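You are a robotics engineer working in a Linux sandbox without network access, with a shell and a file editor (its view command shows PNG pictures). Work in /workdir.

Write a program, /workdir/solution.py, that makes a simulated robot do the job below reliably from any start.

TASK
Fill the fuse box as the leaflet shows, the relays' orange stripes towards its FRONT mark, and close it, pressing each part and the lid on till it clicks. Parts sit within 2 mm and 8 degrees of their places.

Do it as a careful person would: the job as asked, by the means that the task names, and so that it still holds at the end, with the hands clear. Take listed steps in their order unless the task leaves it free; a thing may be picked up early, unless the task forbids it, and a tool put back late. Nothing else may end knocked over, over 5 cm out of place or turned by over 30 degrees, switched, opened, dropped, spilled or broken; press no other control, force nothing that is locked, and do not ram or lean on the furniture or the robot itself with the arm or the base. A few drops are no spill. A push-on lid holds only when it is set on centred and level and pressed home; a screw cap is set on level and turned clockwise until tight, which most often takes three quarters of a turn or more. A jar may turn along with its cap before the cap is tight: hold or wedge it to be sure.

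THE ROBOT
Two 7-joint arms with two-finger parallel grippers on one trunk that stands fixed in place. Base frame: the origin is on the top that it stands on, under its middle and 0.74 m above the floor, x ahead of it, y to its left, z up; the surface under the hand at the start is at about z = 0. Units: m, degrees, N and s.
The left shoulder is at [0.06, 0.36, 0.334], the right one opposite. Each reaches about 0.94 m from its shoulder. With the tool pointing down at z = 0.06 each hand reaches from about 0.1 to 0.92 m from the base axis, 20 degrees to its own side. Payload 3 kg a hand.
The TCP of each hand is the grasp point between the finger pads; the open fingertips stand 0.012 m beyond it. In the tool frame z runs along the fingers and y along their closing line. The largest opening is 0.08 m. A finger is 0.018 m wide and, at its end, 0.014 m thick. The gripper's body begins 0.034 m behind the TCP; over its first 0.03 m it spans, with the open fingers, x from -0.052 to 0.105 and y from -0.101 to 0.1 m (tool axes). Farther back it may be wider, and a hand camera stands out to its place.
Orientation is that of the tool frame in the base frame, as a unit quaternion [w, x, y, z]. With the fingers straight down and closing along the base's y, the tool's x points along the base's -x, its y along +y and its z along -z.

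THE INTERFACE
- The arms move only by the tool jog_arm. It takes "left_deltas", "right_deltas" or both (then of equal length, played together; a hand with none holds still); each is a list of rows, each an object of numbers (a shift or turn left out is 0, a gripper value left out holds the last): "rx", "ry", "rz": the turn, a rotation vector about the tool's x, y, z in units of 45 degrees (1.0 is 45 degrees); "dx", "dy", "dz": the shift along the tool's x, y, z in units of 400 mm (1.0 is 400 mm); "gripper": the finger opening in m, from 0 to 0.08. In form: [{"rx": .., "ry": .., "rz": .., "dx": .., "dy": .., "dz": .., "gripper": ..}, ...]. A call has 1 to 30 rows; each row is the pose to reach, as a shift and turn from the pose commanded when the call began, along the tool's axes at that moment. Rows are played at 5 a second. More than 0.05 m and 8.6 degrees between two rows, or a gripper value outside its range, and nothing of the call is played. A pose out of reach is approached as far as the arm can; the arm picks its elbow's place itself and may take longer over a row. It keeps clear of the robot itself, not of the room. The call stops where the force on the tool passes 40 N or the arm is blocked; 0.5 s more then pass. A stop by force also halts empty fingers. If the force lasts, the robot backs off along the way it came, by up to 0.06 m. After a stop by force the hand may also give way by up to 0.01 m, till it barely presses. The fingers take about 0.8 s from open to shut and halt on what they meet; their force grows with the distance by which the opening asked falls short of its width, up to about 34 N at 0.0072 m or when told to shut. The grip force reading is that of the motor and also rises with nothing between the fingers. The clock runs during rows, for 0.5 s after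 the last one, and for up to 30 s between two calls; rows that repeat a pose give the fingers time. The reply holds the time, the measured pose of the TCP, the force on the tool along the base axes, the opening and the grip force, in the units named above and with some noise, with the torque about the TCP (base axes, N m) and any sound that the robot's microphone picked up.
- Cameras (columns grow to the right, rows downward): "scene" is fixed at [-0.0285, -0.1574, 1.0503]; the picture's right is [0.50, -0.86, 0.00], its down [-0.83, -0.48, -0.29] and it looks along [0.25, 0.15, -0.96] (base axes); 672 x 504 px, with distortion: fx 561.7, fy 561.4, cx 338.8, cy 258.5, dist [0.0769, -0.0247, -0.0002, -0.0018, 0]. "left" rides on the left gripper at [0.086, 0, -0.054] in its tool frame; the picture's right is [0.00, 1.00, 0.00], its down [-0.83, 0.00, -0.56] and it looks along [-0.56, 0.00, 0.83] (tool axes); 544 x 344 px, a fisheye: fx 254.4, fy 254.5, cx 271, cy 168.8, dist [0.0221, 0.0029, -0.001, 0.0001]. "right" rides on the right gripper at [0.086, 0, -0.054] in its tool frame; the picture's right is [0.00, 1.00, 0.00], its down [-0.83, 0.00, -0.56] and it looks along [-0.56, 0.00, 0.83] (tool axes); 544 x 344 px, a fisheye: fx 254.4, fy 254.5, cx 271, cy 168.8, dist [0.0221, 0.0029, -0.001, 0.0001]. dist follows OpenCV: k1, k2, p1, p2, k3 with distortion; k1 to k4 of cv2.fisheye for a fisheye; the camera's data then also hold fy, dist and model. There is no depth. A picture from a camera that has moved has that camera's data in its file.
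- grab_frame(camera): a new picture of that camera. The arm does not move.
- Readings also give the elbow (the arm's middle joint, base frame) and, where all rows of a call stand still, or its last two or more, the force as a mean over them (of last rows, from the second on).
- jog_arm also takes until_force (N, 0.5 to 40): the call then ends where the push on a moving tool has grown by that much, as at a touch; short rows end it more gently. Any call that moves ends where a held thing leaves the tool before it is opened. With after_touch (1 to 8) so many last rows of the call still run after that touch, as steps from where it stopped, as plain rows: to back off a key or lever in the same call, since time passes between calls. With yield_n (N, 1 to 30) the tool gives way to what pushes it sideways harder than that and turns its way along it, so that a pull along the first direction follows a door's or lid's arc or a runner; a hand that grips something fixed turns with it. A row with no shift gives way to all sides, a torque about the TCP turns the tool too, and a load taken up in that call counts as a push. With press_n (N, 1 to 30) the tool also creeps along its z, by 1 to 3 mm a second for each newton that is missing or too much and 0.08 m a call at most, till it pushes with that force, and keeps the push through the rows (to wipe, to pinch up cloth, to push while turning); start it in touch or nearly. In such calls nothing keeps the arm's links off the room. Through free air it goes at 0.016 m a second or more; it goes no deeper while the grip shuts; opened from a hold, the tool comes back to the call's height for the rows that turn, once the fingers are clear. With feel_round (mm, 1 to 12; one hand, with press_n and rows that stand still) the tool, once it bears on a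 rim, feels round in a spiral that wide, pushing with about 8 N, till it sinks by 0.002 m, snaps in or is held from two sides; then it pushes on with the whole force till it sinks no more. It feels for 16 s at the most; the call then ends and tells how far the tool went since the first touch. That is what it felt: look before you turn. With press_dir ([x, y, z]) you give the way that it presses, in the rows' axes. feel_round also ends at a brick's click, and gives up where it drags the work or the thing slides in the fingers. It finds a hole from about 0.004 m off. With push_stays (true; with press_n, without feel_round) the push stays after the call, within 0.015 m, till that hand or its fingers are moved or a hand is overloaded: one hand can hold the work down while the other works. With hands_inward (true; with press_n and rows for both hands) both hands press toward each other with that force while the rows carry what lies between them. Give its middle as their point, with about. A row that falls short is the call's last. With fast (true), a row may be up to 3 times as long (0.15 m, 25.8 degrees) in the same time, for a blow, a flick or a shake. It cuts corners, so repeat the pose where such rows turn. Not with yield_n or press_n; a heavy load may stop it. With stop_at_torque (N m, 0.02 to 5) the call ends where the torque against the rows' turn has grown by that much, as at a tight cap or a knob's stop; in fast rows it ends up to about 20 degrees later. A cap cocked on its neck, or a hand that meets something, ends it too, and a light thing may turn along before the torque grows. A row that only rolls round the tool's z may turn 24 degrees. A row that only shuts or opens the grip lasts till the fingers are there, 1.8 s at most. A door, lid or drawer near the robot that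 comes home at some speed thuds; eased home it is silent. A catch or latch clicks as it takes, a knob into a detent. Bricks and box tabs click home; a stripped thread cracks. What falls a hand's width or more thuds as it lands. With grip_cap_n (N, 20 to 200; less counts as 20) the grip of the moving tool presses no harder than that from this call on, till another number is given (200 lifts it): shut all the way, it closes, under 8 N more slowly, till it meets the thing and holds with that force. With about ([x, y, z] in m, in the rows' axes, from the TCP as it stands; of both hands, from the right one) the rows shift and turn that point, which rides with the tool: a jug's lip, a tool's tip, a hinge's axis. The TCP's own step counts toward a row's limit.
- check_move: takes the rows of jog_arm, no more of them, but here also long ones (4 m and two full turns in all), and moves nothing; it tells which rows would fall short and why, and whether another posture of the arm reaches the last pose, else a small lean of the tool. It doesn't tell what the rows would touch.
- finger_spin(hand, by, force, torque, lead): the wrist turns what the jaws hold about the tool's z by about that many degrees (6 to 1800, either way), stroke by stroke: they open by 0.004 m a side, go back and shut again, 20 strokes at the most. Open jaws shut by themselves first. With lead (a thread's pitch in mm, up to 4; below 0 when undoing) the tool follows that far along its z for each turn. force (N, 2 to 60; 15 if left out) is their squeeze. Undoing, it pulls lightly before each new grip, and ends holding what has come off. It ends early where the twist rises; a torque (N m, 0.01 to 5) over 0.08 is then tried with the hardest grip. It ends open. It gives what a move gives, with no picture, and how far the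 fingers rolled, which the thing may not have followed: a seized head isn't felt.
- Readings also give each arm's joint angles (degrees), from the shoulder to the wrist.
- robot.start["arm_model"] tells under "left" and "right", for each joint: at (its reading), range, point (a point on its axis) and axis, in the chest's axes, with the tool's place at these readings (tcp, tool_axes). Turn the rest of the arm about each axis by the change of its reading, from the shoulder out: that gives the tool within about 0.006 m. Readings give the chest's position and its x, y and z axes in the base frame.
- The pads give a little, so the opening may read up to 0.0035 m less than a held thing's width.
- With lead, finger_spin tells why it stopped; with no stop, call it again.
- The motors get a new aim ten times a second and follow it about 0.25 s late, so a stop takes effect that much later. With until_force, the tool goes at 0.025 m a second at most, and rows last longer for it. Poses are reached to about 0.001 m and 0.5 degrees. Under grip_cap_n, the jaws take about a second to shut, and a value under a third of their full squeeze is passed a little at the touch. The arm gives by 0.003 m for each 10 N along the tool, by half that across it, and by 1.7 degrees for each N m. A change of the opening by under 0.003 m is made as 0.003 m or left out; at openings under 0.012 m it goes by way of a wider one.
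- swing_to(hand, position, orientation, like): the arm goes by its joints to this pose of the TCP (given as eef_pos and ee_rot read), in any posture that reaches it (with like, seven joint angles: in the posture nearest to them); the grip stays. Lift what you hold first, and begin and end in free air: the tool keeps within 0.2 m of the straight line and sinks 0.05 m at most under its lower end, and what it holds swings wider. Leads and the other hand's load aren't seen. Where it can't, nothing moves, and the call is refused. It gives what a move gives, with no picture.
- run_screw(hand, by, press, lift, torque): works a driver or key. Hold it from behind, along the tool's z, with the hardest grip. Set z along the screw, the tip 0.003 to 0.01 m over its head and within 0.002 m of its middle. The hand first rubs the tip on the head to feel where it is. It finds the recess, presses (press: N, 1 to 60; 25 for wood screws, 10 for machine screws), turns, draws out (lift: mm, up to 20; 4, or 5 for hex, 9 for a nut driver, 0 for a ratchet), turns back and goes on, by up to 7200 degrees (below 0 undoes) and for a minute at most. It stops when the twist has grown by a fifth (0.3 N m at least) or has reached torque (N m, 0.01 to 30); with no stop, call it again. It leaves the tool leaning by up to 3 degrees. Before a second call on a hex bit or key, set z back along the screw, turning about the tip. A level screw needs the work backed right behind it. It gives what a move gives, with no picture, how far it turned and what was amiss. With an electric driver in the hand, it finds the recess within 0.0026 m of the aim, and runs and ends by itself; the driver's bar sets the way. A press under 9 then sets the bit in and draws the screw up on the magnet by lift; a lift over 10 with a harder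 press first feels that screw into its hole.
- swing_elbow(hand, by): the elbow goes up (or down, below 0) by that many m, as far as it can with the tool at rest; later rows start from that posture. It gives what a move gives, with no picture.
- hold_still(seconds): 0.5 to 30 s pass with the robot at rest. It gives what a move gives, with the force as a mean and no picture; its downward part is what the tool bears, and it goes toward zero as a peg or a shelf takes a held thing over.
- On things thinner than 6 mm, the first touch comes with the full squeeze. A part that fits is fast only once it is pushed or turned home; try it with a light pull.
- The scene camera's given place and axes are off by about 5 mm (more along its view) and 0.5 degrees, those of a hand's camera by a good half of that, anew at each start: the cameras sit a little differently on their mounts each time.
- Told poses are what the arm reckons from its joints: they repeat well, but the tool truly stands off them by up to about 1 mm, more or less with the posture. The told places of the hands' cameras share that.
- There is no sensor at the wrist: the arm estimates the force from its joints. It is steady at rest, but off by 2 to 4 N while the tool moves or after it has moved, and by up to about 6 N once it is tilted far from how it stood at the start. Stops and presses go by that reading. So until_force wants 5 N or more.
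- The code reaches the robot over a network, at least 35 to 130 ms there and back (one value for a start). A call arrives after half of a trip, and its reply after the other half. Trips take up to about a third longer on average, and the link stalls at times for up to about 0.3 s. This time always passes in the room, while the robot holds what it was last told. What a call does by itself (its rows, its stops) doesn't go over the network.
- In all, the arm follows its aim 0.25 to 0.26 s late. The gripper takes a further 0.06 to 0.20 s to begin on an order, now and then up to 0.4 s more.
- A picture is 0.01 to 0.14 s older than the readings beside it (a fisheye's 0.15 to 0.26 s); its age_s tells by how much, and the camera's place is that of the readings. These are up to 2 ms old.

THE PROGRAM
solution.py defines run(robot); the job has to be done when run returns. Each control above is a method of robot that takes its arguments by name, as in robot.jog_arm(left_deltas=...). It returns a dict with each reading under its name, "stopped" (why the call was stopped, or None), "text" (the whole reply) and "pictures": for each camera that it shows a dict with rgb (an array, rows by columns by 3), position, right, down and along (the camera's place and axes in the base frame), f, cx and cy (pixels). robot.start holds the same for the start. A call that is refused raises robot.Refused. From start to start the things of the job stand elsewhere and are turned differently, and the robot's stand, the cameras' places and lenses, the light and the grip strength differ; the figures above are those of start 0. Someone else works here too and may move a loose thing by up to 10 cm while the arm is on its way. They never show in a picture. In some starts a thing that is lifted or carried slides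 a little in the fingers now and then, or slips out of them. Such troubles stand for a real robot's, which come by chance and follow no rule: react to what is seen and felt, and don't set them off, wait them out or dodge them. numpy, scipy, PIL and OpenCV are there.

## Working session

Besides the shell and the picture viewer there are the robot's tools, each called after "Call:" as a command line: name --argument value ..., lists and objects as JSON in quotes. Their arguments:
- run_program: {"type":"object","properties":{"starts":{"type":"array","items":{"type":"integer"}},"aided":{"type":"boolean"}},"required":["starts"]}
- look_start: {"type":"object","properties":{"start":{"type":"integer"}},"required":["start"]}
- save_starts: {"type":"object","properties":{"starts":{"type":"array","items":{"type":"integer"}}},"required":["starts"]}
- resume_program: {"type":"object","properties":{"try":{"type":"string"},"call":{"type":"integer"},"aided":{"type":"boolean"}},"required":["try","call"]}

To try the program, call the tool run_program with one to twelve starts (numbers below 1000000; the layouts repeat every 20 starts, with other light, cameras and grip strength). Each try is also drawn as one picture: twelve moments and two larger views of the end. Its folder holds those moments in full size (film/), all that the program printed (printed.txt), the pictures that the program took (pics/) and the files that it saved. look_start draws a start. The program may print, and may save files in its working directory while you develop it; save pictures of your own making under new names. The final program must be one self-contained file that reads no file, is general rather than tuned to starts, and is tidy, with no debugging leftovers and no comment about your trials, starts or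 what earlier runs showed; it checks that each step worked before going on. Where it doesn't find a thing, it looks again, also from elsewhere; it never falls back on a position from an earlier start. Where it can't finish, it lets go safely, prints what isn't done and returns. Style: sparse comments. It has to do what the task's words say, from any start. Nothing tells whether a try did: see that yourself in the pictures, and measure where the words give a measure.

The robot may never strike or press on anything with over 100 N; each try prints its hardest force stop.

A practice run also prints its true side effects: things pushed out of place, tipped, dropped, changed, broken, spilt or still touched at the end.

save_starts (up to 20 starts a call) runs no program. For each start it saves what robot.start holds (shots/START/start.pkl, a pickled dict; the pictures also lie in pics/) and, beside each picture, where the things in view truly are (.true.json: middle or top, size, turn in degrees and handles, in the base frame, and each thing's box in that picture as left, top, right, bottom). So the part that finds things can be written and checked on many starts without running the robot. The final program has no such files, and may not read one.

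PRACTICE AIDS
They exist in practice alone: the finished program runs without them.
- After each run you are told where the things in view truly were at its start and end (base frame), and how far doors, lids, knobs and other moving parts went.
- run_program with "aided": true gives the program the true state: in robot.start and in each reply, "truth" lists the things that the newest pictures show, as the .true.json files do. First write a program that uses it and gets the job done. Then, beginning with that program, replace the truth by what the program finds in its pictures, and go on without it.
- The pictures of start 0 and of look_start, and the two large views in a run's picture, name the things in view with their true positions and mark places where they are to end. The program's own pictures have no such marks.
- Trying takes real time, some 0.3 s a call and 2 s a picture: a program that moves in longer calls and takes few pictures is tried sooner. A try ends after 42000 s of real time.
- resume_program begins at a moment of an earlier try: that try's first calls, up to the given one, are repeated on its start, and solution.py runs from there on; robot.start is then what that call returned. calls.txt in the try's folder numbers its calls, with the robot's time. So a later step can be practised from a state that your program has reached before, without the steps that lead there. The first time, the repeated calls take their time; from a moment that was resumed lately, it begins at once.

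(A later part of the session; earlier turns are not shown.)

```bash
cd /workdir && cat src/d_arm.py src/g_find.py; cat /tmp/d1.txt
```

```text
# ---------------------------------------------------------------- the arms

GIVE, SPRAWL = 0.33, 0.1  # mm per newton that a pressing hand yields upwards, and away from its shoulder


class Chain:
    """Kinematics of one arm, for many poses at once."""
    REST = np.radians([0, -10, 0, 135, 0, 55, 0])
    MARGIN = np.radians([[25, 20, 25, 20, 25, 45, 35], [25, 20, 25, 16, 25, 25, 35]])

    def __init__(self, start, side):
        model = start["arm_model"][side]
        chest = Pose(np.multiply(start["chest position"], 1000), np.transpose(start["chest axes"]))
        self.zero, self.limits = np.radians(model["at"]), np.radians(model["range"]).T
        self.limits[0, 3] = np.radians(30)  # straighter than this, the elbow gains no reach
        self.points = chest @ np.multiply(model["point"], 1000)
        self.axes = np.array(model["axis"]) @ chest.R.T
        self.tool = told_pose(start, side)

    def forward(self, q):
        R, t = np.tile(np.eye(3), (len(q), 1, 1)), np.zeros((len(q), 3))
        points, axes = [], []
        for point, axis, angle in zip(self.points, self.axes, (q - self.zero).T):
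            points.append(R @ point + t)
            axes.append(R @ axis)
            R = R @ Rotation.from_rotvec(angle[:, None] * axis).as_matrix()
            t = points[-1] - R @ point
        return R @ self.tool.p + t, R @ self.tool.R, np.stack(points, 1), np.stack(axes, 1)

    def crowding(self, q):
        low, high = self.limits[0] + self.MARGIN[0], self.limits[1] - self.MARGIN[1]
        return np.minimum(q - low, 0) / self.MARGIN[0] + np.maximum(q - high, 0) / self.MARGIN[1]

    def solve(self, poses):
        """Elbow-up joint angles for each pose and their strain, inf where out of reach."""
        p, R = np.array([g.p for g in poses]), np.array([g.R for g in poses])
        q = np.tile(self.REST, (len(poses), 1))
        wrist = p + WRIST * R[:, :, 2] - self.points[0]
        q[:, 0] = np.arctan2(wrist[:, 1], wrist[:, 0]) * self.axes[0, 2]
        rest = self.forward(q)[1].transpose(0, 2, 1) @ R
        q[:, 6] = (np.arctan2(rest[:, 1, 0] - rest[:, 0, 1], rest[:, 0, 0] + rest[:, 1, 1])
                   * (self.axes[6] @ self.tool.R[:, 2]))
        roll = self.limits[:, 6].mean()
        for count in range(45):
            at, facing, points, axes = self.forward(q)
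            spin = Rotation.from_matrix(R @ facing.transpose(0, 2, 1)).as_rotvec()
            error = np.c_[p - at, 300 * spin][..., None]
            J = np.concatenate([np.cross(axes, at[:, None] - points), 300 * axes], 2)
            inverse = J @ np.linalg.inv(J.transpose(0, 2, 1) @ J + 100 * np.eye(6))
            ease = (-0.25 * self.crowding(q) - q * (0, 0, 0.3, 0, 0.06, 0, 0))[..., None] * (count < 38)
            step = (ease + inverse @ (error - J.transpose(0, 2, 1) @ ease))[..., 0]
            q += step / np.maximum(np.abs(step).max(1, keepdims=True) / 0.35, 1)
            q[:, :6] = np.clip(q[:, :6], *self.limits[:, :6])
            q[:, 6] = (q[:, 6] - roll + np.pi) % (2 * np.pi) + roll - np.pi
        crowding = np.abs(self.crowding(q))
        strain = (crowding ** 2).sum(1) + 0.3 * q[:, 2] ** 2
        return q, np.where((norm(error[..., 0]) < 1) & (crowding.max(1) < 0.8), strain, np.inf)


def told_pose(reading, side):
    w, *xyz = reading[side + "_ee_rot"]
    return Pose(np.multiply(reading[side + "_eef_pos"], 1000), Rotation.from_quat([*xyz, w]).as_matrix())


def along(path, pace):
    """Poses a row apart on a chain of poses, easing into and out of a long way."""
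    ends = np.cumsum([0] + [max(np.divide(a.gap(b), (pace, 7))) + 1e-6 for a, b in zip(path, path[1:])])
    count = int(ends[-1]) + 1
    shares = np.linspace(0, 1, count + 1)[1:]
    if count > 1 and (pace > 20 or path[0].gap(path[-1])[1] > 15):
        shares = np.r_[0.3 / count, np.linspace(0, 1, count + 2)[1:-1], 1 - 0.2 / count, 1]
    spots = np.interp(shares * ends[-1], ends, range(len(path))) * (1 - 1e-9)
    return [path[int(spot)].towards(path[int(spot) + 1], spot % 1) for spot in spots]


class Link:
    """The robot with its newest readings, and whether a click has been heard."""

    def __init__(self, robot):
        self.robot, self.reading, self.clicked = robot, robot.start, False

    def call(self, name, **arguments):
        try:
            reply = getattr(self.robot, name)(**arguments)
        except self.robot.Refused as refusal:
            raise Refusal(f"{name} was refused: {refusal}") from None
        if "left_eef_pos" in reply:
            self.reading = reply
        heard = [line for line in reply["text"].splitlines() if line.startswith("heard")]
        self.clicked |= any("snap" in line or "click" in line for line in heard)
        if "left the tool" in (reply.get("stopped") or ""):
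            raise Slipped("a part slipped out of the fingers")
        return reply


class Arm:
    """One arm. Its poses are in the common frame: the told pose plus a calibrated bias."""

    def __init__(self, link, side):
        self.link, self.side = link, side
        self.chain = Chain(link.reading, side)
        self.bias, self.mount, self.gains = np.zeros(3), CAMERA, np.ones(3)
        self.aim = self.pose
        self.home = Pose((535, self.chain.points[0, 1], 430), DOWN)

    def read(self, name):
        return np.array(self.link.reading[f"{self.side}_{name}"])

    @property
    def pose(self):
        return told_pose(self.link.reading, self.side) + self.bias

    @property
    def opening(self):
        return 1000 * float(self.read("gripper_width"))

    @property
    def joints(self):
        return np.radians(self.read("joint angles"))

    @property
    def force(self):
        return self.read("wrist_force")

    def shift_bias(self, shift):
        self.bias, self.aim = self.bias + shift, self.aim + shift

    def rows(self, poses, grip=None):
        rows, last = [], 0
        for pose, opening in zip(poses, np.broadcast_to(grip, len(poses))):
            step = self.aim.inv @ pose
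            spin = turn_of(step.R)
            last = spin if norm(spin - last) < 180 else spin - 360 * spin / norm(spin)
            rows.append(dict(zip(("dx", "dy", "dz", "rx", "ry", "rz"), np.r_[step.p / 400, last / 45].tolist())))
            if opening is not None:
                rows[-1]["gripper"] = float(np.clip(opening, 0, 80)) / 1000
        return rows

    def play(self, poses, grip=None, **options):
        """Play one row for each pose; tells whether the call was stopped."""
        reply = self.link.call("jog_arm", **{self.side + "_deltas": self.rows(poses, grip)}, **options)
        off, skew = self.pose.gap(poses[-1])
        adrift = (off > 2.2 or skew > 1.2) and norm(self.force) < 5
        self.aim = self.pose if reply["stopped"] or adrift else poses[-1]
        return bool(reply["stopped"])

    def move(self, goal, pace=35, grip=None, via=()):
        """Go through free air."""
        for path in (via, ()):
            poses = along([self.aim, *path, goal], pace) + [goal]
            for first in range(0, len(poses), 30):
                if self.play(poses[first:first + 30], grip):
                    raise Setback(f"the {self.side} hand was stopped on its way")
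            off, skew = self.pose.gap(goal)
            if off < 2.2 and skew < 1.2:
                return
        if off > 4 or skew > 2:
            raise Setback(f"the {self.side} hand fell short")

    def reaches(self, poses):
        reply = self.link.call("check_move", **{self.side + "_deltas": self.rows(poses)})
        return "fall short" not in reply["text"]

    def raise_elbow(self, slack=55):
        """Bring the elbow back up if it has drifted sideways."""
        upright = self.chain.forward(self.chain.solve([self.aim])[0])[2][0, 3]
        if norm(self.chain.forward(self.joints[None])[2][0, 3] - upright) > slack:
            self.link.call("swing_elbow", hand=self.side, by=0.3)

    def swing(self, goal):
        """Go by the joints, into the elbow-up posture; tells whether a way was found."""
        *xyz, w = Rotation.from_matrix(goal.R).as_quat().tolist()
        try:
            reply = self.link.call("swing_to", hand=self.side, position=((goal.p - self.bias) / 1000).tolist(),
                                   orientation=[w, *xyz], like=np.degrees(self.chain.solve([goal])[0][0]).tolist())
        except Refusal:
            return False
        self.aim = self.pose
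        if reply["stopped"]:
            raise Setback(f"the {self.side} hand was stopped on its way")
        return True

    def grip(self, opening):
        self.play([self.aim] * 2, opening)

    def touch(self, goal, force=5):
        """Creep towards a pose; tells whether something was met."""
        return self.play(along([self.aim, goal], max(1.5, self.aim.gap(goal)[0] / 25)), until_force=force)

    def over(self, pose):
        return (self.pose.p - pose.p)[2]

    def braced(self, pose, force):
        """What to aim at in the plane so that the hand stays over the pose while it pushes."""
        outwards = (self.aim.p - self.chain.points[0]) * (1, 1, 0)
        return pose + -SPRAWL * max(force - 4, 0) * outwards / norm(outwards) + (self.aim.p - pose.p) * Z

    def push(self, pose, force):
        """Push down on a spot; harder than a press can, by aiming as deep as the arm gives under that force."""
        if force <= 30:
            return self.press([pose] * 6, force)
        goal = self.braced(pose, force) + (self.pose.p - self.aim.p - GIVE * force) * Z
        self.play(along([self.aim, goal], 1) + [goal] * 2)

    def press(self, poses, force):
        """Push straight down with a force, or pull with a negative one, while following the poses in the plane."""
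        poses = [self.braced(pose, force) for pose in poses]
        self.link.call("jog_arm", **{self.side + "_deltas": self.rows(poses)},
                       press_n=abs(force), press_dir=(-np.sign(force) * Z @ self.aim.R).tolist())
        self.aim = poses[-1] + (self.pose.p - poses[-1].p - GIVE * force) * Z

    def rest_on(self, spot):
        """Sink over a spot until something bears a light push; gives the height there."""
        for _ in range(3):
            self.press([spot] * int(np.clip(self.over(spot) / 2.5 + 4, 4, 20)), 7.5)
            if self.force[2] > 5:
                break
        return self.over(spot)

    def wiggle(self, spot, force, radius):
        """Press while going round in a small circle."""
        self.press([spot + radius * turn(Z, angle) @ X for angle in range(0, 540, 45)] + [spot] * 3, force)

    def look(self):
        time.sleep(0.4)  # the picture lags behind the readings
        picture = self.link.call("grab_frame", camera=self.side)["pictures"][self.side]
        axes = Rotation.from_matrix(np.transpose([picture[k] for k in ("right", "down", "along")]))
        return View(picture, Pose(self.pose.p, axes.as_matrix() @ CAMERA.R.T), self.mount, self.opening, self.gains)


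# ---------------------------------------------------------------- taking stock

ZONES = ((10, -215), (150, -205), (42, 200))
LID_REST = Pose((155, 0, 52))


class Stock(Planner):
    """Keeps track of where each part lies."""

    def __init__(self, robot):
        super().__init__(robot)
        self.parts = leaflet_plan()
        self.lid = self.parts[-1]

    def floors(self, part):
        floors = [BOARD] + [Solid.standing(*holder.pose.p[:2], 10, 10, 0, floor) for _, holder, floor in HOLDERS]
        shell = self.lid.solids(self.where(self.lid))[1:] if self.lid.pose and part is not self.lid else []
        return [s.placed(self.kit) for s in floors] + [s.placed(self.box) for s in BOX] + shell

    def sights(self, views, part, more=()):
        things = self.obstacles(but=part) + [s.placed(self.box) for s in PRINT] + list(more)
        return [Sight(view, things) for view in views]

    def views_from(self, choices):
        """A picture for each list of poses, where an arm can take one of them."""
        shots, views = list(filter(None, map(self.easiest, choices))), []
        busy = max(self.arms, key=lambda arm: arm.pose.gap(arm.home)[0])
        for arm, pose in sorted(shots, key=lambda shot: shot[0] is not busy):
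            with suppress(Setback):
                views.append(self.look_from(arm, pose))
        return views

    def views_around(self, spots, height=120):
        """Pictures of each spot from as many of four sides as the arms can reach."""
        shifts = ((0, 0, 0), (50, 0, 0), (50, 60, 0), (50, -60, 0), (100, 0, 0))
        return self.views_from([self.upright(x, y, height, side + yaw) @ Pose(shift)
                                for shift in shifts for yaw in (0, 30, -30)]
                               for x, y in spots for side in (-90, 0, 90, 180))

    def check_box(self):
        """Look from above for where the box and the board are now."""
        for yaw in (0, 90, -90, 180):
            for view in self.views_from([[self.upright(20, 0, 180, yaw)]]):
                for guess in (self.box, find_box(view)):
                    box, count = fit_labels(view, guess, leeway=(8, 8, 1, 0.1, 0.1, 2))
                    print("box", count, box.p - self.box.p, box.p - self.kit.p)  #dbg
                    if count > 6:
                        self.box = levelled(box)
                        return self.follow_board(view)

    def follow_board(self, view):
        sights = self.sights([view], None)
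        starts = [self.box] + [self.kit] * int(self.kit.gap(self.box)[0] < 4)
        fits = [snap(FITTINGS, start, sights, (2, 2, 0.02, 0.02, 0.02, 1)) for start in starts]
        print("board", [(round(s), (self.kit.inv @ k).p) for s, k in fits])  #dbg
        self.kit = levelled(max(fits, key=lambda fit: fit[0])[1])

    def survey(self):
        """Find the parts that stand in the holders, then those that lie about."""
        self.lid.pose = LID_REST
        views = self.views_around(ZONES)
        sights, guesses = self.sights(views, None), []
        for kind, holder, floor in HOLDERS:
            pose = Pose((*holder.pose.p[:2], floor + kind.height))
            near = nearest(sights, self.kit @ pose.p)
            guesses += [(part.quality(self.kit @ pose, near), part, pose) for part in self.parts if part.kind is kind]
        for quality, part, pose in sorted(guesses, key=lambda guess: -guess[0]):
            if quality > -0.3 and not part.pose and all(other.pose is not pose for other in self.parts):
                part.pose = pose
        for part in self.parts:
            if not part.pose:
                self.find(part, views, (40, 0), (210, 380))

    def find(self, part, views, middle, reach):
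        """Search the pictures for the part within a reach of a point of the kit's plan; its last pose is favoured."""
        sights, floors, guesses = self.sights(views, part), self.floors(part), []
        for spot in likely_spots(part, sights, floors, self.kit @ (*middle, 0), reach):
            if near := nearest(sights, spot + 8 * Z):
                guesses.append((*resting_pose(part, near, floors, spot), near))
        if part.pose and (near := nearest(sights, self.where(part).p)):
            score, pose = part.settle(part.right_end_up(self.where(part), near), near, ROOM[:1])
            guesses.append((1.1 * score, pose, near))
        found = [(score, part.right_end_up(part.snap(pose, near, (1, 1, 1, 2, 2, 2)), near))
                 for score, pose, near in guesses if part.quality(pose, near) > 0.25]
        part.pose = self.at_rest(part, max(found, key=lambda f: f[0])[1]) if found else None
        print("find", part.name, len(views), [round(f[0]) for f in found], part.pose and (part.pose.p, part.pose.R[:, 2], part.pose.R[:, 0]))  #dbg
        return bool(found)

    def at_rest(self, part, pose):
        """A measured pose in the kit's frame; what lies nearly flat lies quite flat."""
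        flat = laid_flat(part.kind, pose, self.floors(part))
        off, skew = pose.gap(flat)
        return self.kit.inv @ (flat if off < 2.5 and skew < 6 else pose)

    def search(self, part):
        """Look for a part round where it was last, then all over the table."""
        if part.pose:
            pose, last = self.kit @ part.pose, (part.pose @ part.kind.body.pose.p)[:2]
            views = self.views_around([last])
            if self.find(part, views, last, (110, 110)):
                return
            with suppress(Setback):
                part.pose = self.at_rest(part, self.measure(part, pose, self.sights(views, part), least=0.15))
                return
        wide = self.views_around([(60, -190), (60, 190), (20, 0)], 230)
        for spot in likely_spots(part, self.sights(wide, part), self.floors(part), self.kit @ (40, 0, 0), (300, 480)):
            spot = (self.kit.inv @ spot)[:2]
            if self.find(part, self.views_around([spot]), spot, (50, 50)):
                return
        raise Setback(f"the {part.name} is nowhere to be seen")

    def measure(self, part, pose, sights, flat=False, least=0.1):
        """The part's exact pose from close pictures, given one that is nearly right; flat, it keeps its height."""
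        if not sights:
            raise Setback(f"no picture shows the {part.name}")
        middle, free = part.kind.body.pose.p, np.where(flat, (1, 1, 0.02, 0.02, 0.02, 1), 1)
        rough = part.fit(pose, sights, ROOM[:1], free * (1.5, 1.5, 0.7, 1, 1, 3), 2)[1]
        near = rough if pose.gap(rough)[1] > 6 else pose + (rough @ middle - pose @ middle)
        fine = part.snap(near, sights, (free.reshape(2, 3) @ pose.R ** 2).ravel() * (1, 1, 1, 2, 2, 2))
        quality = part.quality(fine, sights)
        print("measure", part.name, "flat" * int(flat), "q%.2f" % quality, "rough", (rough.p - pose.p).round(1), turn_of(rough.R @ pose.R.T).round(1), "fine", (fine.p - pose.p).round(1), turn_of(fine.R @ pose.R.T).round(1))  #dbg
        off, skew = pose.gap(fine)
        if quality < least or off > 6 or skew > (12 if flat else 25):
            raise Setback(f"the {part.name} is not where it was seen")
        return fine
0 ok L19 blue blade fuse [-43. -87.  53.] pal3.9 2s
```

```bash
cd /workdir && cat src/c_parts.py; cat dev/dropplan.py; cat dev/load.py; cat build.sh
```

```text
# ---------------------------------------------------------------- colours

# Hue in degrees, least and most saturation.
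TINTS = {"neutral": (90, 0, 0.02), "board": (172, 0.06, 0.09), "wood": (68, 0.07, 0.1),
         "pink": (10, 0.11, 0.3), "red": (34, 0.2, 1), "amber": (57, 0.16, 1),
         "yellow": (81, 0.19, 1), "green": (160, 0.19, 1), "blue": (249, 0.14, 1)}
LIGHT = ("neutral", "grey", "white", "label")
AMBER = ("amber", "orange", "brown", "brass")
LOOKALIKES = {**dict.fromkeys(LIGHT, LIGHT + ("black", "box")), **dict.fromkeys(AMBER, AMBER),
              **dict.fromkeys(("grey", "white"), LIGHT + ("black",)), "black": ("black", "box")}


def white_balance(views, kit):
    """The gains that take out a camera's colour cast, judged by the board on both sides of the box."""
    board = kit @ grid(range(-70, 215, 6), np.r_[-265:-125:6, 125:265:6], [BOARD_TOP]).reshape(-1, 3)
    box = [solid.placed(kit) for solid in BOX]
    seen = np.concatenate([sample(view.rgb, view.project(board[None]))[0, view.sees(board, box)] for view in views]) + 4
    return (0.29, 0.39, 0.32) / np.median(seen / seen.sum(1, keepdims=True), 0)


def colour_maps(rgb, on_board, on_box):
    """For each colour, how much each pixel speaks for it, from -1 to 1."""
    def gap(chroma, name):
        hue, least, most = TINTS[name]
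        turned = chroma * np.complex64(np.exp(-1j * np.radians(hue)))
        return np.abs(turned - np.clip(turned.real, least, most)) + (on_board & (name == "wood"))

    smooth = cv2.GaussianBlur(rgb, (0, 0), 0.7) + 4
    red, green, blue = np.moveaxis(smooth, -1, 0)
    chroma = 0.707 * (red - green) + 0.408j * (red + green - 2 * blue)
    total, value = smooth.sum(-1), smooth.max(-1)
    board, wood = (gap(chroma / total, name) < 0.03 for name in ("board", "wood"))
    ground = np.float32((board | wood) & (value > 0.5 * np.median(value))) + 1e-6
    lit = ground * value / (1 + 0.4 * wood)
    light = (cv2.blur(lit, (71, 71)) + 0.05 * lit.sum() / ground.sum()) / (cv2.blur(ground, (71, 71)) + 0.05)
    # Glare adds white but takes no colour away, so bright pixels are not scaled down.
    chroma /= np.where(on_board, np.minimum(total, 2.8 * light), total)
    gaps = {name: gap(chroma, name) for name in TINTS}
    best, second = np.partition(list(gaps.values()), 1, axis=0)[:2]
    maps = {name: np.tanh((np.where(g > best, best, second) - g) / 0.025) for name, g in gaps.items()}

    if on_box.any():
        sheen = np.where(on_box, value, np.median(value[on_box])).clip(0, 255).astype(np.uint8)
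        light = np.where(on_box, 3.6 * cv2.medianBlur(sheen, 101), light)

    def brighter(share):
        return np.tanh(np.log(value / light / share) / 0.25)

    maps["black"] = np.maximum(np.minimum(maps["neutral"], -brighter(0.7)),
                               np.minimum(np.maximum(maps["neutral"], maps["board"]), -brighter(0.35)))
    maps["grey"] = maps["white"] = np.minimum(maps["neutral"], brighter(0.4))
    maps["brown"] = np.minimum(maps["amber"], -brighter(1.4))
    maps["orange"] = np.minimum(maps["amber"], np.maximum(brighter(0.8), 0.4))
    maps["warm"] = ~on_board * (np.minimum(gaps["wood"], gaps["amber"]) == best)
    maps["label"] = np.maximum(maps["neutral"], np.minimum(maps["board"], 0))
    maps["brass"] = np.maximum(np.maximum(maps["amber"], maps["yellow"]), -0.25)
    return {name: m.astype(np.float32) for name, m in maps.items()}


class Sight:
    """A view together with the known things that hide parts in it or look like them."""

    def __init__(self, view, things):
        self.view, self.maps = view, {}
        self.depth = np.full(view.grey.shape, 2000, np.float32)
        self.shows = np.full(view.grey.shape, -1)
        self.things = list(things) + view.hand
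        rays = view.all_rays
        for index, solid in enumerate(self.things):
            way, radius = solid.pose.p - view.pose.p, norm(solid.half)
            cone = np.sqrt(way @ way - radius ** 2) if way @ way > radius ** 2 else -np.inf
            near = np.nonzero(rays @ way > cone)
            depth = solid.entry(view.pose.p, rays[near])
            front = depth < self.depth[near]
            near = near[0][front], near[1][front]
            self.depth[near], self.shows[near] = depth[front], index
        self.depth[~view.covers(view.all_pixels)] = 0
        on_board = self.showing(lambda colour: colour not in ("wood", None))
        on_box = self.showing(lambda colour: colour == "box")
        self.colours = colour_maps(view.rgb, cv2.erode(on_board, np.ones((5, 5))) > 0, on_box > 0)

    def showing(self, test):
        return np.array([test(thing.colour) for thing in self.things] + [False], np.uint8)[self.shows]

    def evidence(self, colour):
        """Where a known thing explains the colour, it says nothing for a part."""
        if colour not in self.maps:
            alike = self.showing(lambda other: other is None or other in LOOKALIKES.get(colour, [colour]))
            self.maps[colour] = np.minimum(self.colours[colour], 1 - cv2.dilate(alike, np.ones((3, 3))))
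        return self.maps[colour]

    def look_up(self, points):
        pixels = self.view.project(points).astype(np.float32)
        depth = cv2.remap(self.depth, pixels[..., 0], pixels[..., 1], cv2.INTER_NEAREST)
        return pixels, norm(points - self.view.pose.p) < depth + 1.5


# ---------------------------------------------------------------- the parts
# Part frame: origin in the middle of the top face, z out of it, a relay's stripe towards -x.

class Kind:
    """A shape: body, pins and the mark on its top.

    The fingers take it bite deep. Less than entry above its place, it is inside its socket.
    """

    def __init__(self, name, size, bite, entry, mark, pins=(), depth=0, metal=None):
        self.name, self.size, self.bite, self.entry = name, np.array(size, float), bite, entry
        self.body = Solid.standing(0, 0, *size[:2], -size[2], 0)
        self.pins = [Solid.standing(*plan, -size[2] - depth, -size[2], metal) for plan in pins]
        self.corners = np.concatenate([solid.corners() for solid in [self.body] + self.pins])
        self.height = -self.corners[:, 2].min()
        self.mark = Solid.standing(mark[0], 0, *mark[1:3], -0.01, 0.01, mark[3])
        self.keyed = mark[0] != 0
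        body, mark = self.body.dots(np.cbrt(self.size.prod()) / 8), self.mark.dots(1.2)
        self.skins = [(None, body[self.mark.distance(body[:, :3]) > 0.5])]
        if self.mark.colour:
            core = 1 if self.keyed else 0.75  # a label's rim blurs into the body's colour
            self.skins.append((self.mark.colour, mark[mark[:, 5] > 0] * (core, core, 1, 1, 1, 1, 2)))
        if self.pins:
            self.skins.append((metal, np.concatenate([pin.dots(pin.half.max() / 4) for pin in self.pins])))


CUBE = Kind("cube relay", (28, 28, 25), 9, 10, (-10.8, 3.4, 24.5, "amber"),
            [(-8.3, 0, 6.3, 0.8), (0, -8.3, 6.3, 0.8), (0, 8.3, 6.3, 0.8), (8.3, 0, 0.8, 6.3)], 11, "brass")
MICRO = Kind("micro relay", (22, 15, 25), 9, 10, (-7.8, 3, 11, "amber"),
             [(-6, -4.5, 4.8, 0.8), (-6, 4.5, 4.8, 0.8), (1.3, 0, 0.8, 6.3), (8, 0, 0.8, 6.3)], 11, "brass")
CARTRIDGE = Kind("cartridge fuse", (12, 14, 22), 8, 7.5, (0, 7.5, 11.5, "label"))
BLADE = Kind("blade fuse", (19, 5, 12), 6, 7, (0, 6, 4, None), [(x, 0, 5.2, 0.8) for x in (-4.6, 4.6)], 7, "neutral")
# The lid's handle is its body; the clear shell says nothing in a picture.
LID = Kind("lid", (14, 56, 15), 10.5, 2.5, (0, 1, 1, None), [(0, 0, 129, 223)], 25, "white")
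LID.skins = LID.skins[:1]
RATING_LABEL = grid(range(-2, 3), range(-4, 5), [0]).reshape(1, -1, 3)

# The holders on the board: the kind that each takes, its outside, and the height of its floor.
HOLDERS = [(kind, Solid.standing(*spot, length, width, BOARD_TOP, top, "white"), floor)
           for kind, length, width, top, floor, spots in (
               (CUBE, 37, 37, 24.5, 13, product((-28, 42, 112), [235])),
               (MICRO, 29, 26.5, 24.5, 13, product((-28, 42, 112), [168])),
               (CARTRIDGE, 22.5, 24.5, 17, 12, ((127, -160), (127, -205), (127, -250), (177, -182), (177, -228))),
               (BLADE, 28, 14, 20.3, 13.5, product((-28, 47), (-152, -188, -224, -260))))
           for spot in spots]
FITTINGS = CRADLE + [holder for _, holder, _ in HOLDERS]


class Part:
    """A part, its place in the box's frame, and where it was last seen in the kit's frame."""

    def __init__(self, kind, colour, place):
        self.kind, self.colour, self.place = kind, colour, Pose(place)
        self.name, self.depth = f"{colour} {kind.name}", BOX_TOP + kind.height - place[2]
        self.pose, self.home, self.failed = None, False, []
        self.places = [self.place @ Pose(R=turn(Z, yaw)) for yaw in (0, 180)[:2 - kind.keyed]]

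    def solids(self, pose):
        return [self.kind.body.placed(pose, self.colour)] + [pin.placed(pose) for pin in self.kind.pins]

    def rate(self, p, R, sights, thin=1, marks=True):
        return agreement(self.kind, self.colour, p, R, sights, thin, marks)[0]

    def quality(self, pose, sights):
        """From -1 to 1, how well the pictures bear out this pose."""
        score, area = agreement(self.kind, self.colour, pose.p[None], pose.R[None], sights)
        return score[0] / (area[0] + 150)

    def plain_top(self, pose, sights):
        """The picture area with the body's colour where a cartridge's label should be, less that without."""
        area = 0
        for sight in sights:
            eye = pose.inv @ sight.view.pose.p
            pixels, visible = sight.look_up(pose @ RATING_LABEL)
            scale = max(eye[2] / norm(eye) - 0.2, 0) * 250 ** 2 / (eye @ eye)
            area += scale * np.sum(visible * sample(sight.colours[self.colour], pixels))
        return area

    def right_end_up(self, pose, sights):
        """The pose, with top and foot swapped where the label or the pins are seen at the other end."""
        centre, axis = self.kind.body.pose, X if abs(pose.R[2, 0]) > abs(pose.R[2, 1]) else Y
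        swapped = pose @ centre @ Pose(R=turn(axis, 180)) @ centre.inv
        print("ends", self.name, *["%.0f/%.2f" % (self.plain_top(q, sights), self.quality(q, sights)) for q in (pose, swapped)])  #dbg
        if self.kind is CARTRIDGE:
            wrong = self.plain_top(pose, sights) > self.plain_top(swapped, sights) + 10
        else:
            wrong = abs(pose.R[2, 2]) < 0.3 and self.quality(swapped, sights) > self.quality(pose, sights) + 0.15
        return swapped if wrong else pose

    def right_way_round(self, pose, sights):
        """The pose turned about its z so that the stripe is where the pictures show it."""
        yaws = range(0, 360, 90 if self.kind is CUBE else 180 if self.kind.keyed else 360)
        poses = [pose @ Pose(R=turn(Z, yaw)) for yaw in yaws]
        scores = [self.quality(turned, sights) + 0.02 * (turned is poses[0]) for turned in poses]
        if len(poses) > 1: print("stripe", np.array(scores))  #dbg
        return poses[np.argmax(scores)]

    def snap(self, pose, sights, leeway):
        kind = self.kind
        marked = [kind.mark] * bool(kind.mark.colour) + kind.pins * (not kind.keyed)
        ways = (np.array(leeway[:3]) > 0.5) * (sights[-1].view.pose.R.T[:2] @ pose.R)
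        starts = [pose] + [pose @ Pose(step * way / norm(way)) for way in ways for step in (-1.2, 1.2)]
        return max((snap([kind.body] + marked, start, sights, leeway) for start in starts), key=lambda f: f[0])[1]

    def fit(self, pose, sights, floors, spread, thin=1, marks=True):
        def rate(p, R):
            corners = self.kind.corners @ R.transpose(0, 2, 1) + p[:, None]
            sunk = floor_under(corners.mean(1), floors) - corners[..., 2].min(1)
            return self.rate(p, R, sights, thin, marks) - 40 * np.maximum(sunk, 0) ** 2

        return climb(rate, pose, spread, self.kind.body.pose.p)

    def settle(self, pose, sights, floors):
        return self.fit(pose, sights, floors, (2, 2, 1.2, 2, 2, 3), 2)


def leaflet_plan():
    """The parts in the leaflet's order; each row runs from the left to the right."""
    rows = ((CUBE, "black grey black", 41.5, (86.2, 42.2, -1.8), 63),
            (MICRO, "blue white blue", 41.5, (-37.8, -65.8, -93.8), 63),
            (CARTRIDGE, "green pink yellow blue red", 0.4, (86.4, 43.2, 0, -43.2, -86.4), 63),
            (BLADE, "red blue orange yellow red green brown blue", -37.5, np.arange(94.5, -95, -27), 58),
            (LID, "black", 0, [0], 83.5))
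    return [Part(kind, colour, (x, y, top))
            for kind, colours, x, ys, top in rows for colour, y in zip(colours.split(), ys)]


def agreement(kind, colour, p, R, sights, thin=1, marks=True):
    """For many poses: the picture area for the part less that against it, and their sum."""
    score, area = np.zeros((2, len(p)))
    for sight in sights:
        eye = np.einsum("bi,bij->bj", sight.view.pose.p - p, R)
        for shade, dots in kind.skins[:None if marks else 1]:
            dots = dots[::thin]
            rays = eye[:, None] - dots[:, :3]
            reach = norm(rays)
            weight = np.maximum((rays * dots[:, 3:6]).sum(-1), 0) * dots[:, 6] * thin * 250 ** 2 / reach ** 3
            if shade and dots[0, 2] < -1:
                weight *= np.isinf(kind.body.entry(dots[:, :3], rays))
            pixels, visible = sight.look_up(dots[:, :3] @ R.transpose(0, 2, 1) + p[:, None])
            weight *= visible
            if not shade and colour in ("black", "grey", "white"):
                # The upright faces of a colourless part take on the table's tint.
                weight *= 1 - 0.85 * (np.abs(R[:, 2] @ dots[:, 3:6].T) < 0.7) * sample(sight.colours["warm"], pixels)
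            evidence = weight * sample(sight.evidence(shade or colour), pixels)
            score += evidence.sum(1)
            area += np.abs(evidence).sum(1)
    return score, area


def climb(rate, pose, spread, centre, rounds=7):
    """Random search for the best-rated pose near a given one."""
    rng, mean, spread = np.random.default_rng(0), np.zeros(6), np.array(spread, float)
    for _ in range(rounds):
        moves = mean + spread * rng.normal(size=(70, 6))
        moves[0] = mean
        R = turn(moves[:, 3:], 1) @ pose.R
        p = pose @ centre + moves[:, :3] - R @ centre
        scores = rate(p, R)
        elite = moves[np.argsort(-scores)[:10]]
        mean, spread = elite.mean(0), 0.45 * spread + 0.55 * elite.std(0)
    best = scores.argmax()
    return scores[best], Pose(p[best], R[best])


def outline(body, view):
    """Points on the visible edges of a cuboid, in its own frame, and the edges' directions."""
    eye, points, ways = body.pose.inv @ view.pose.p, [np.zeros((0, 3))], [np.zeros((0, 3))]
    for way in np.eye(3):
        for corner in grid(*[(0,) if along else (-1, 1) for along in way]).reshape(-1, 3):
            if np.any(eye * corner > body.half) and (body.half[2] > 0.1 or corner[2] > 0):
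                ends = view.project(body.pose @ ((corner + [way, -way]) * body.half))
                count = int(min(norm(ends[0] - ends[1]) / 5, 12))
                shares = (np.arange(count) + 0.5) / max(count, 1) * 1.7 - 0.85
                points.append((corner + shares[:, None] * way) * body.half)
                ways.append(np.tile(way, (count, 1)))
    return np.concatenate(points), np.concatenate(ways)


def find_edges(view, points, ways, reach):
    """The nearest strong edge across each point: its pixel, its normal and its weight."""
    pixels = view.project(points)
    along = view.project(points + 0.1 * ways) - pixels
    along /= norm(along)[:, None]
    across, steps = along[:, ::-1] * (1, -1), np.arange(-reach - 1, reach + 1.01, 0.25)
    strip = (pixels[:, None, None] + steps[:, None, None] * across[:, None, None]
             + np.arange(-2, 3)[:, None] * along[:, None, None])
    light = (sample(view.rgb, strip, cv2.INTER_CUBIC).mean(2).clip(0) + 6) ** 1.6
    profile = light / (3 * light.mean(1, keepdims=True) ** 0.7)
    slope, steps = norm(profile[:, 6:] - profile[:, :-6]), steps[4:-4]
    before, here, after = slope[:, :-2], slope[:, 1:-1], slope[:, 2:]
    strength = (here > before) * (here >= after) * here * np.exp(-(steps / reach) ** 2)
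    shifts = steps + 0.125 * (before - after) / np.minimum(before - 2 * here + after, -1e-6)
    shift = np.clip(shifts[np.arange(len(points)), strength.argmax(1)], -reach, reach)
    return pixels + shift[:, None] * across, across, np.minimum(strength.max(1), 1)


def snap(solids, pose, sights, leeway):
    """Refine a pose by laying the edges of its cuboids on those in the pictures; gives a score too."""
    move = np.zeros(6)
    for reach in (3, 2, 1.5):
        edges, now = [], pose.nudged(move)
        for sight, solid in product(sights, solids):
            points, ways = outline(solid.placed(now), sight.view)
            if len(points):
                points = solid.pose @ points
                visible = sight.look_up((now @ points)[None])[1][0]
                if solid is not solids[0]:
                    rays = now.inv @ sight.view.pose.p - points
                    visible &= np.isinf(solids[0].entry(points + 0.002 * rays, rays))
                pixels, across, weight = find_edges(sight.view, now @ points, ways @ now.R.T, reach)
                edges.append((sight.view, points, pixels, across * (weight * visible)[:, None]))

        def misses(v):
            at = pose.nudged(v)
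            return np.concatenate([((view.project(at @ points) - pixels) * across).sum(1)
                                   for view, points, pixels, across in edges])

        for _ in range(4):
            off = misses(move)
            slopes = np.array([misses(move + 0.01 * step) - off for step in np.eye(6)]) / 0.01
            trust, stiff = 1 / (0.25 + (2 * off / reach) ** 2), 1 / np.square(leeway)
            move -= np.linalg.solve(slopes * trust @ slopes.T + np.diag(stiff), slopes * trust @ off + stiff * move)
    weights = np.concatenate([norm(across) for *_, across in edges])
    return weights @ np.exp(-(misses(move) / (weights + 1e-9)) ** 2), pose.nudged(move)


# ---------------------------------------------------------------- searching

def floor_under(points, floors):
    """The height of the highest of the level solids under each point."""
    tops = [np.where(np.all(np.abs(s.pose.inv @ points)[..., :2] < s.half[:2], -1), s.pose.p[2] + s.half[2], 0)
            for s in floors]
    return np.max(tops, 0)


def laid_flat(kind, pose, floors):
    """The nearest pose in which the part lies flat on the floor under it."""
    up, middle = pose.R[2], pose @ kind.body.pose.p
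    axis = np.sign(up) * (np.abs(up) == np.abs(up).max())
    R = Rotation.align_vectors([Z], [pose.R @ axis])[0].as_matrix() @ pose.R
    flat = Pose(middle - R @ kind.body.pose.p, R)
    return flat + Z * (floor_under(middle, floors) - (flat @ kind.corners)[:, 2].min())


def likely_spots(part, sights, floors, middle, reach):
    """Where several pictures agree on the part's colour."""
    plan = middle * (1, 1, 0) + grid(*[np.arange(-r, r + 1, 2) for r in reach], [0])[:, :, 0]
    plan[..., 2] = floor_under(plan, floors)
    kind, layers = part.kind, []
    for height in (kind.size.min() / 2, kind.height - kind.size[2] / 2):
        total, count = np.zeros((2,) + plan.shape[:2])
        for sight in sights:
            pixels, visible = sight.look_up(plan + height * Z)
            weight = visible * (200 / norm(plan - sight.view.pose.p)) ** 2
            total += weight * sample(sight.evidence(part.colour), pixels)
            count += weight
        layers.append(cv2.GaussianBlur(np.maximum(total / (count + 0.7), 0), (0, 0), kind.size.mean() / 8))
    votes, spots = np.max(layers, 0), []
    while len(spots) < 4 and votes.max() > 0.1:
        spots.append(plan.reshape(-1, 3)[votes.argmax()])
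        votes[norm(plan[..., :2] - spots[-1][:2]) < kind.size.max()] = 0
    return spots


def nearest(sights, point, count=6):
    seeing = [sight for sight in sights if sight.view.sees(point[None])[0]]
    return sorted(seeing, key=lambda sight: norm(sight.view.pose.p - point))[:count]


def resting_pose(part, sights, floors, spot):
    """The score and pose of the part at rest near a spot: the shape decides, then the marks."""
    kind, found = part.kind, []
    offsets = np.arange(-2, 3) * kind.size.max() / 7
    trials = grid(offsets, offsets, [0, 6, 12.5], np.arange(0, 180, 15)).reshape(-1, 4)
    for attitude in [np.eye(3)] + [turn(X, 180), turn(X, 90), turn(Y, 90)] * (kind is not LID):
        R = turn(trials[:, 3:] * Z, 1) @ attitude
        p = (spot + trials[:, :3] - R @ kind.body.pose.p) * (1, 1, 0)
        p[:, 2] = floor_under(p + R @ kind.body.pose.p, floors) + trials[:, 2] - (kind.corners @ attitude[2]).min()
        best = part.rate(p, R, sights, 6, marks=False).argmax()
        found.append(part.fit(Pose(p[best], R[best]), sights, floors, (2, 2, 1.5, 3, 3, 7), 3, marks=False))
    return found[0] if kind is LID else best_lookalike(part, max(found, key=lambda f: f[0])[1], sights, floors)


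def best_lookalike(part, pose, sights, floors):
    """Of the poses that fill about the same space as this one, the best with its score."""
    kind, centre, found = part.kind, part.kind.body.pose, []
    for R in Rotation.create_group("O").as_matrix().round():
        twin = not kind.keyed and R[:, 0] @ (4, 2, 1) < 0
        if not twin and np.abs(np.abs(R) @ kind.size - kind.size).max() < 3.5:
            found.append(pose @ centre @ Pose(R=R) @ centre.inv)
    scores = part.rate(np.array([f.p for f in found]), np.array([f.R for f in found]), sights)
    return max((part.settle(found[i], sights, floors) for i in np.argsort(-scores)[:6]), key=lambda f: f[0])
import sys; ARGS=sys.argv[1:]; sys.argv=sys.argv[:1]
__name__='x'
exec(open('/workdir/dev/plantest.py').read())
BENCH={}; HOMES=[q.pose for q in bench(5).parts]
def case(seed):
    rng=np.random.default_rng(seed)
    n=int(rng.choice([0,2,4,7,10,19]))
    if n not in BENCH: BENCH[n]=bench(n)
    b=BENCH[n]; k=int(rng.integers(19)); p=b.parts[k]
    for i,(q,h) in enumerate(zip(b.parts,HOMES)): q.pose,q.home,q.failed=(q.place,True,[]) if i<k else (h,False,[])
    solids=b.obstacles(but=p); floors=[s.placed(b.kit.inv) for s in b.floors(p)]
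    while True:
        att=[turn(X,90),turn(X,-90),turn(Y,90),turn(Y,-90)][rng.integers(2 if p.kind is BLADE else 4)]
        R=turn(Z,rng.uniform(0,360))@att
        u=rng.uniform(); c=HOMES[k].p*(1-u)+p.place.p*u+rng.normal(size=3)*35
        pose=laid_flat(p.kind,Pose(c-R@p.kind.body.pose.p,R),floors)
        skin=np.concatenate([s.skin(1) for s in p.solids(b.kit@pose)])
        if clearance(solids,skin)>-0.05 and clearance(higher(solids,skin[:,2].min()),skin)>0.2: break
    p.pose=pose
    return n,b,p
def trial(seed):
    n,b,p=case(seed); out=[]; t=time.time(); start=(p.pose@p.kind.body.pose.p).round()
    def advance(q,pl):
        out.append('%s%.1f'%(pl.action[:2]+pl.arm.side[0],pl.cost))
        q.pose=pl.goal or q.place; q.home=pl.action in('fit','pass')
    b.advance=advance; res='ok'
    try:
        for _ in range(8):
            if b.fit(p): break
        else: res='LOOPS'
    except Setback as e: res='FAIL'
    print(seed,res,'L%d'%n,p.name,start,' '.join(out),'%.0fs'%(time.time()-t),flush=True)
if ARGS and ARGS[0]=='range':
    for s in range(int(ARGS[1]),int(ARGS[2])): trial(s)
else:
    for s in ARGS: trial(int(s))
import pickle, json, glob, os, re, sys, time
import numpy as np, cv2
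np.set_printoptions(precision=2, suppress=True, linewidth=200)
for _f in sorted(glob.glob('/workdir/src/*.py')): exec(compile(open(_f).read(), _f, 'exec'))
def load(run, final=True):
    d = '/workdir/runs/' + run
    L = pickle.load(open(d + '/log.pkl', 'rb'))
    fs = [f for f in sorted(glob.glob(d + '/pics/*.png'), key=lambda f: int(os.path.basename(f).split('_')[0])) if not os.path.basename(f).startswith('000') and 'scene' not in f]
    vs = []
    for f, e in zip(fs, L['views']):
        j = json.load(open(f[:-4] + '.json')); j['rgb'] = cv2.imread(f)[..., ::-1].copy()
        tool, mount = Pose(*e['tool']), Pose(*e['mount'])
        if final and 'arms' in L:
            b, mp, mR = L['arms'][e['side']]
            tool, mount = tool + (b - e['bias']), Pose(mp, mR)
        v = View(j, tool, mount, e['opening'], e.get('gains', 1)); v.side = e['side']; v.truth = e['truth']; v.file = f; v.index = len(vs); v.entry = e
        vs.append(v)
    if 'gains' not in L['views'][0] and L.get('first'):
        for side in ('left', 'right'):
            g = white_balance([v for v in vs[1:L['first']] if v.side == side], Pose(*L['kit']))
            for v in vs:
                if v.side == side: v.rgb = np.float32(v.rgb * g)
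    return L, vs
def tile(ims, cols):
    h = max(i.shape[0] for i in ims); w = max(i.shape[1] for i in ims)
    ims = [np.pad(i, ((0, h - i.shape[0] + 2), (0, w - i.shape[1] + 2), (0, 0))) for i in ims]
    ims += [ims[0] * 0] * (-len(ims) % cols)
    return np.vstack([np.hstack(ims[i:i + cols]) for i in range(0, len(ims), cols)])
def save(im, name='/workdir/v.png'): cv2.imwrite(name, np.clip(im, 0, 255).astype(np.uint8)[..., ::-1])
def crop(v, P, half=24, sc=5, solids=(), dots=()):
    """Perspective crop about a 3D point, half = mm."""
    d = P - v.pose.p; dist = norm(d); a = d / dist
    r = np.cross(v.pose.R[:, 1], a); r /= norm(r); dn = np.cross(a, r)
    n = int(2 * half * sc); g = (np.arange(n) - (n - 1) / 2) / sc
    pts = P + g[None, :, None] * r + g[:, None, None] * dn
    px = v.project(pts).astype(np.float32)
    im = cv2.remap(np.ascontiguousarray(v.rgb), px[..., 0], px[..., 1], cv2.INTER_CUBIC)
    def to(Q):
        q = Q - v.pose.p; q = q * (dist / (q @ a))[..., None]
        return np.stack([q @ r, q @ dn], -1) * sc + (n - 1) / 2
    for s in solids:
        e = s.pose.inv @ v.pose.p
        for ax in range(3):
            b, c = (ax + 1) % 3, (ax + 2) % 3
            for sb in (-1, 1):
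                for sc_ in (-1, 1):
                    if e[b] * sb > s.half[b] or e[c] * sc_ > s.half[c]:
                        u = np.zeros((2, 3)); u[:, b] = sb; u[:, c] = sc_; u[:, ax] = (-1, 1)
                        q = (to(s.pose @ (u * s.half)) * 16).round().astype(int)
                        cv2.line(im, tuple(q[0].tolist()), tuple(q[1].tolist()), (255, 0, 255), 1, cv2.LINE_AA, 4)
    for Q in dots: cv2.circle(im, tuple(to(Q).round().astype(int).tolist()), 3, (0, 255, 255), -1)
    return im
def closest(vs, P, n):
    return sorted([v for v in vs if v.sees(P[None]).all()], key=lambda v: norm(v.pose.p - P))[:n]
def job_at(run, index):
    L = pickle.load(open('/workdir/runs/%s/log.pkl' % run, 'rb')); S = L['states'][index]
    class R: start = S['start']; Refused = Exception
    j = Job(R); j.kit = Pose(*S['kit']); j.box = Pose(*S.get('box', S['kit'])); j.room = [s.placed(Pose(*S['room'])) for s in ROOM]
    for p, (P, h) in zip(j.parts, S['parts']): p.pose, p.home = P and Pose(*P), h
    for a, (b, m, aim) in zip(j.arms, S['arms']): a.bias, a.mount, a.aim = b, Pose(*m), Pose(*aim)
    for a in j.arms: a.home += (S['room'][0][0] + 315 - a.home.p[0]) * X
    if 'looks' in L: j.lettering.looks = L['looks']
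    if S['load']: j.load = (j.arms[S['load'][0]], j.parts[S['load'][1]], Pose(*S['load'][2]))
    return j
def inserts(run):
    L = open('/workdir/runs/%s/log.txt' % run).read().split('\n')
    return [int([l for l in L[:i] if ' view ' in l][-1].split()[-1]) for i, l in enumerate(L) if l.startswith('insert')]
#!/bin/bash
# build.sh [extra dev files...] : sources + extras + logging hook ; build.sh final : sources only
cd /workdir
if [ "$1" = final ]; then cat src/*.py | grep -v '#dbg$' > solution.py; else cat src/*.py "$@" dev/hook.py > solution.py; fi
python -c "import ast;ast.parse(open('solution.py').read())"
```

```bash
cd /workdir && sed -n 1,70p src/b_view.py; sleep 240; cat /tmp/d1.txt
```

```text
# ---------------------------------------------------------------- hands and cameras

DOWN = np.diag([-1.0, 1.0, -1.0])
TIP, WRIST = 12.9, -215
CAMERA = Pose((86, 0, -54.6), turn(Y, -34.24) @ turn(Z, 90))
PALM = [Solid.between((-33, -101, -140), (33, 101, -34)),
        Solid.between((-53, -32, -140), (106, 32, -34))]


def fingers(opening):
    inner = opening / 2
    return [Solid.between((-width, side * (inner + near), low), (width, side * (inner + far), high))
            for side in (-1, 1)
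            for width, near, far, low, high in ((9, 0, 14, -8, TIP), (10.5, 3, 24, -20, -8),
                                                (10.5, 12, 34, -34, -20))]


class View:
    """A fisheye picture with the pose of the hand that took it."""

    def __init__(self, picture, tool, mount, opening, gains):
        self.rgb, self.opening = np.float32(picture["rgb"] * gains), opening
        self.focal = np.array([picture["f"], picture["fy"]])
        self.middle = np.array([picture["cx"], picture["cy"]])
        self.warp = np.r_[picture["dist"][::-1], 1]
        self.size = np.array(self.rgb.shape[1::-1])
        self.grey = self.rgb.mean(-1)
        self.set_pose(tool, mount)

    def set_pose(self, tool, mount):
        self.tool, self.pose = tool, tool @ mount
        self.hand = [s.placed(tool, "grey") for s in fingers(self.opening) + PALM[:1]]

    @property
    def all_pixels(self):
        return grid(*map(np.arange, self.size)).transpose(1, 0, 2)

    @cached_property
    def all_rays(self):
        return self.rays(self.all_pixels).astype(np.float32)

    def project(self, points, pose=None):
        q = (pose or self.pose).inv @ points
        radius = norm(q[..., :2]) + 1e-9
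        angle = np.arctan2(radius, q[..., 2])
        scale = angle * np.polyval(self.warp, angle ** 2) / radius
        return q[..., :2] * scale[..., None] * self.focal + self.middle

    def rays(self, pixels):
        flat = (pixels - self.middle) / self.focal
        angle = bent = norm(flat) + 1e-9
        for _ in range(5):
            angle = bent / np.polyval(self.warp, angle ** 2)
        return np.concatenate([flat * (np.sin(angle) / bent)[..., None],
                               np.cos(angle)[..., None]], -1) @ self.pose.R.T

    def covers(self, pixels):
        inside = np.all((pixels > 3) & (pixels < self.size - 4), -1)
        return inside & (norm((pixels - self.middle) / self.focal) < 1.04)

    def sees(self, points, solids=()):
        rays = points - self.pose.p
        free = first_hit(self.hand + list(solids), self.pose.p, rays / norm(rays)[..., None])
        return self.covers(self.project(points)) & (free > norm(rays) - 1)


def sample(image, pixels, method=cv2.INTER_LINEAR):
    flat = pixels.reshape(len(pixels), -1, 2).astype(np.float32)
0 ok L19 blue blade fuse [-43. -87.  53.] pal3.9 2s
1 ok L4 blue cartridge fuse [  68. -135.   18.] asl4.3 par1.9 88s
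2 ok L19 white micro relay [-2. 88. 61.] par1.7 13s
3 ok L10 grey cube relay [177. 101.  51.] pal1.6 17s
4 ok L10 brown blade fuse [-28. -75.  52.] par3.6 4s
5 ok L10 red blade fuse [   9. -186.   14.] drl0.0 asl5.9 pal3.6 48s
6 ok L4 red cartridge fuse [   3. -202.   18.] asl2.9 par1.9 62s
7 ok L19 red blade fuse [  12. -159.   15.] drl0.8 asl5.3 par3.6 54s
```

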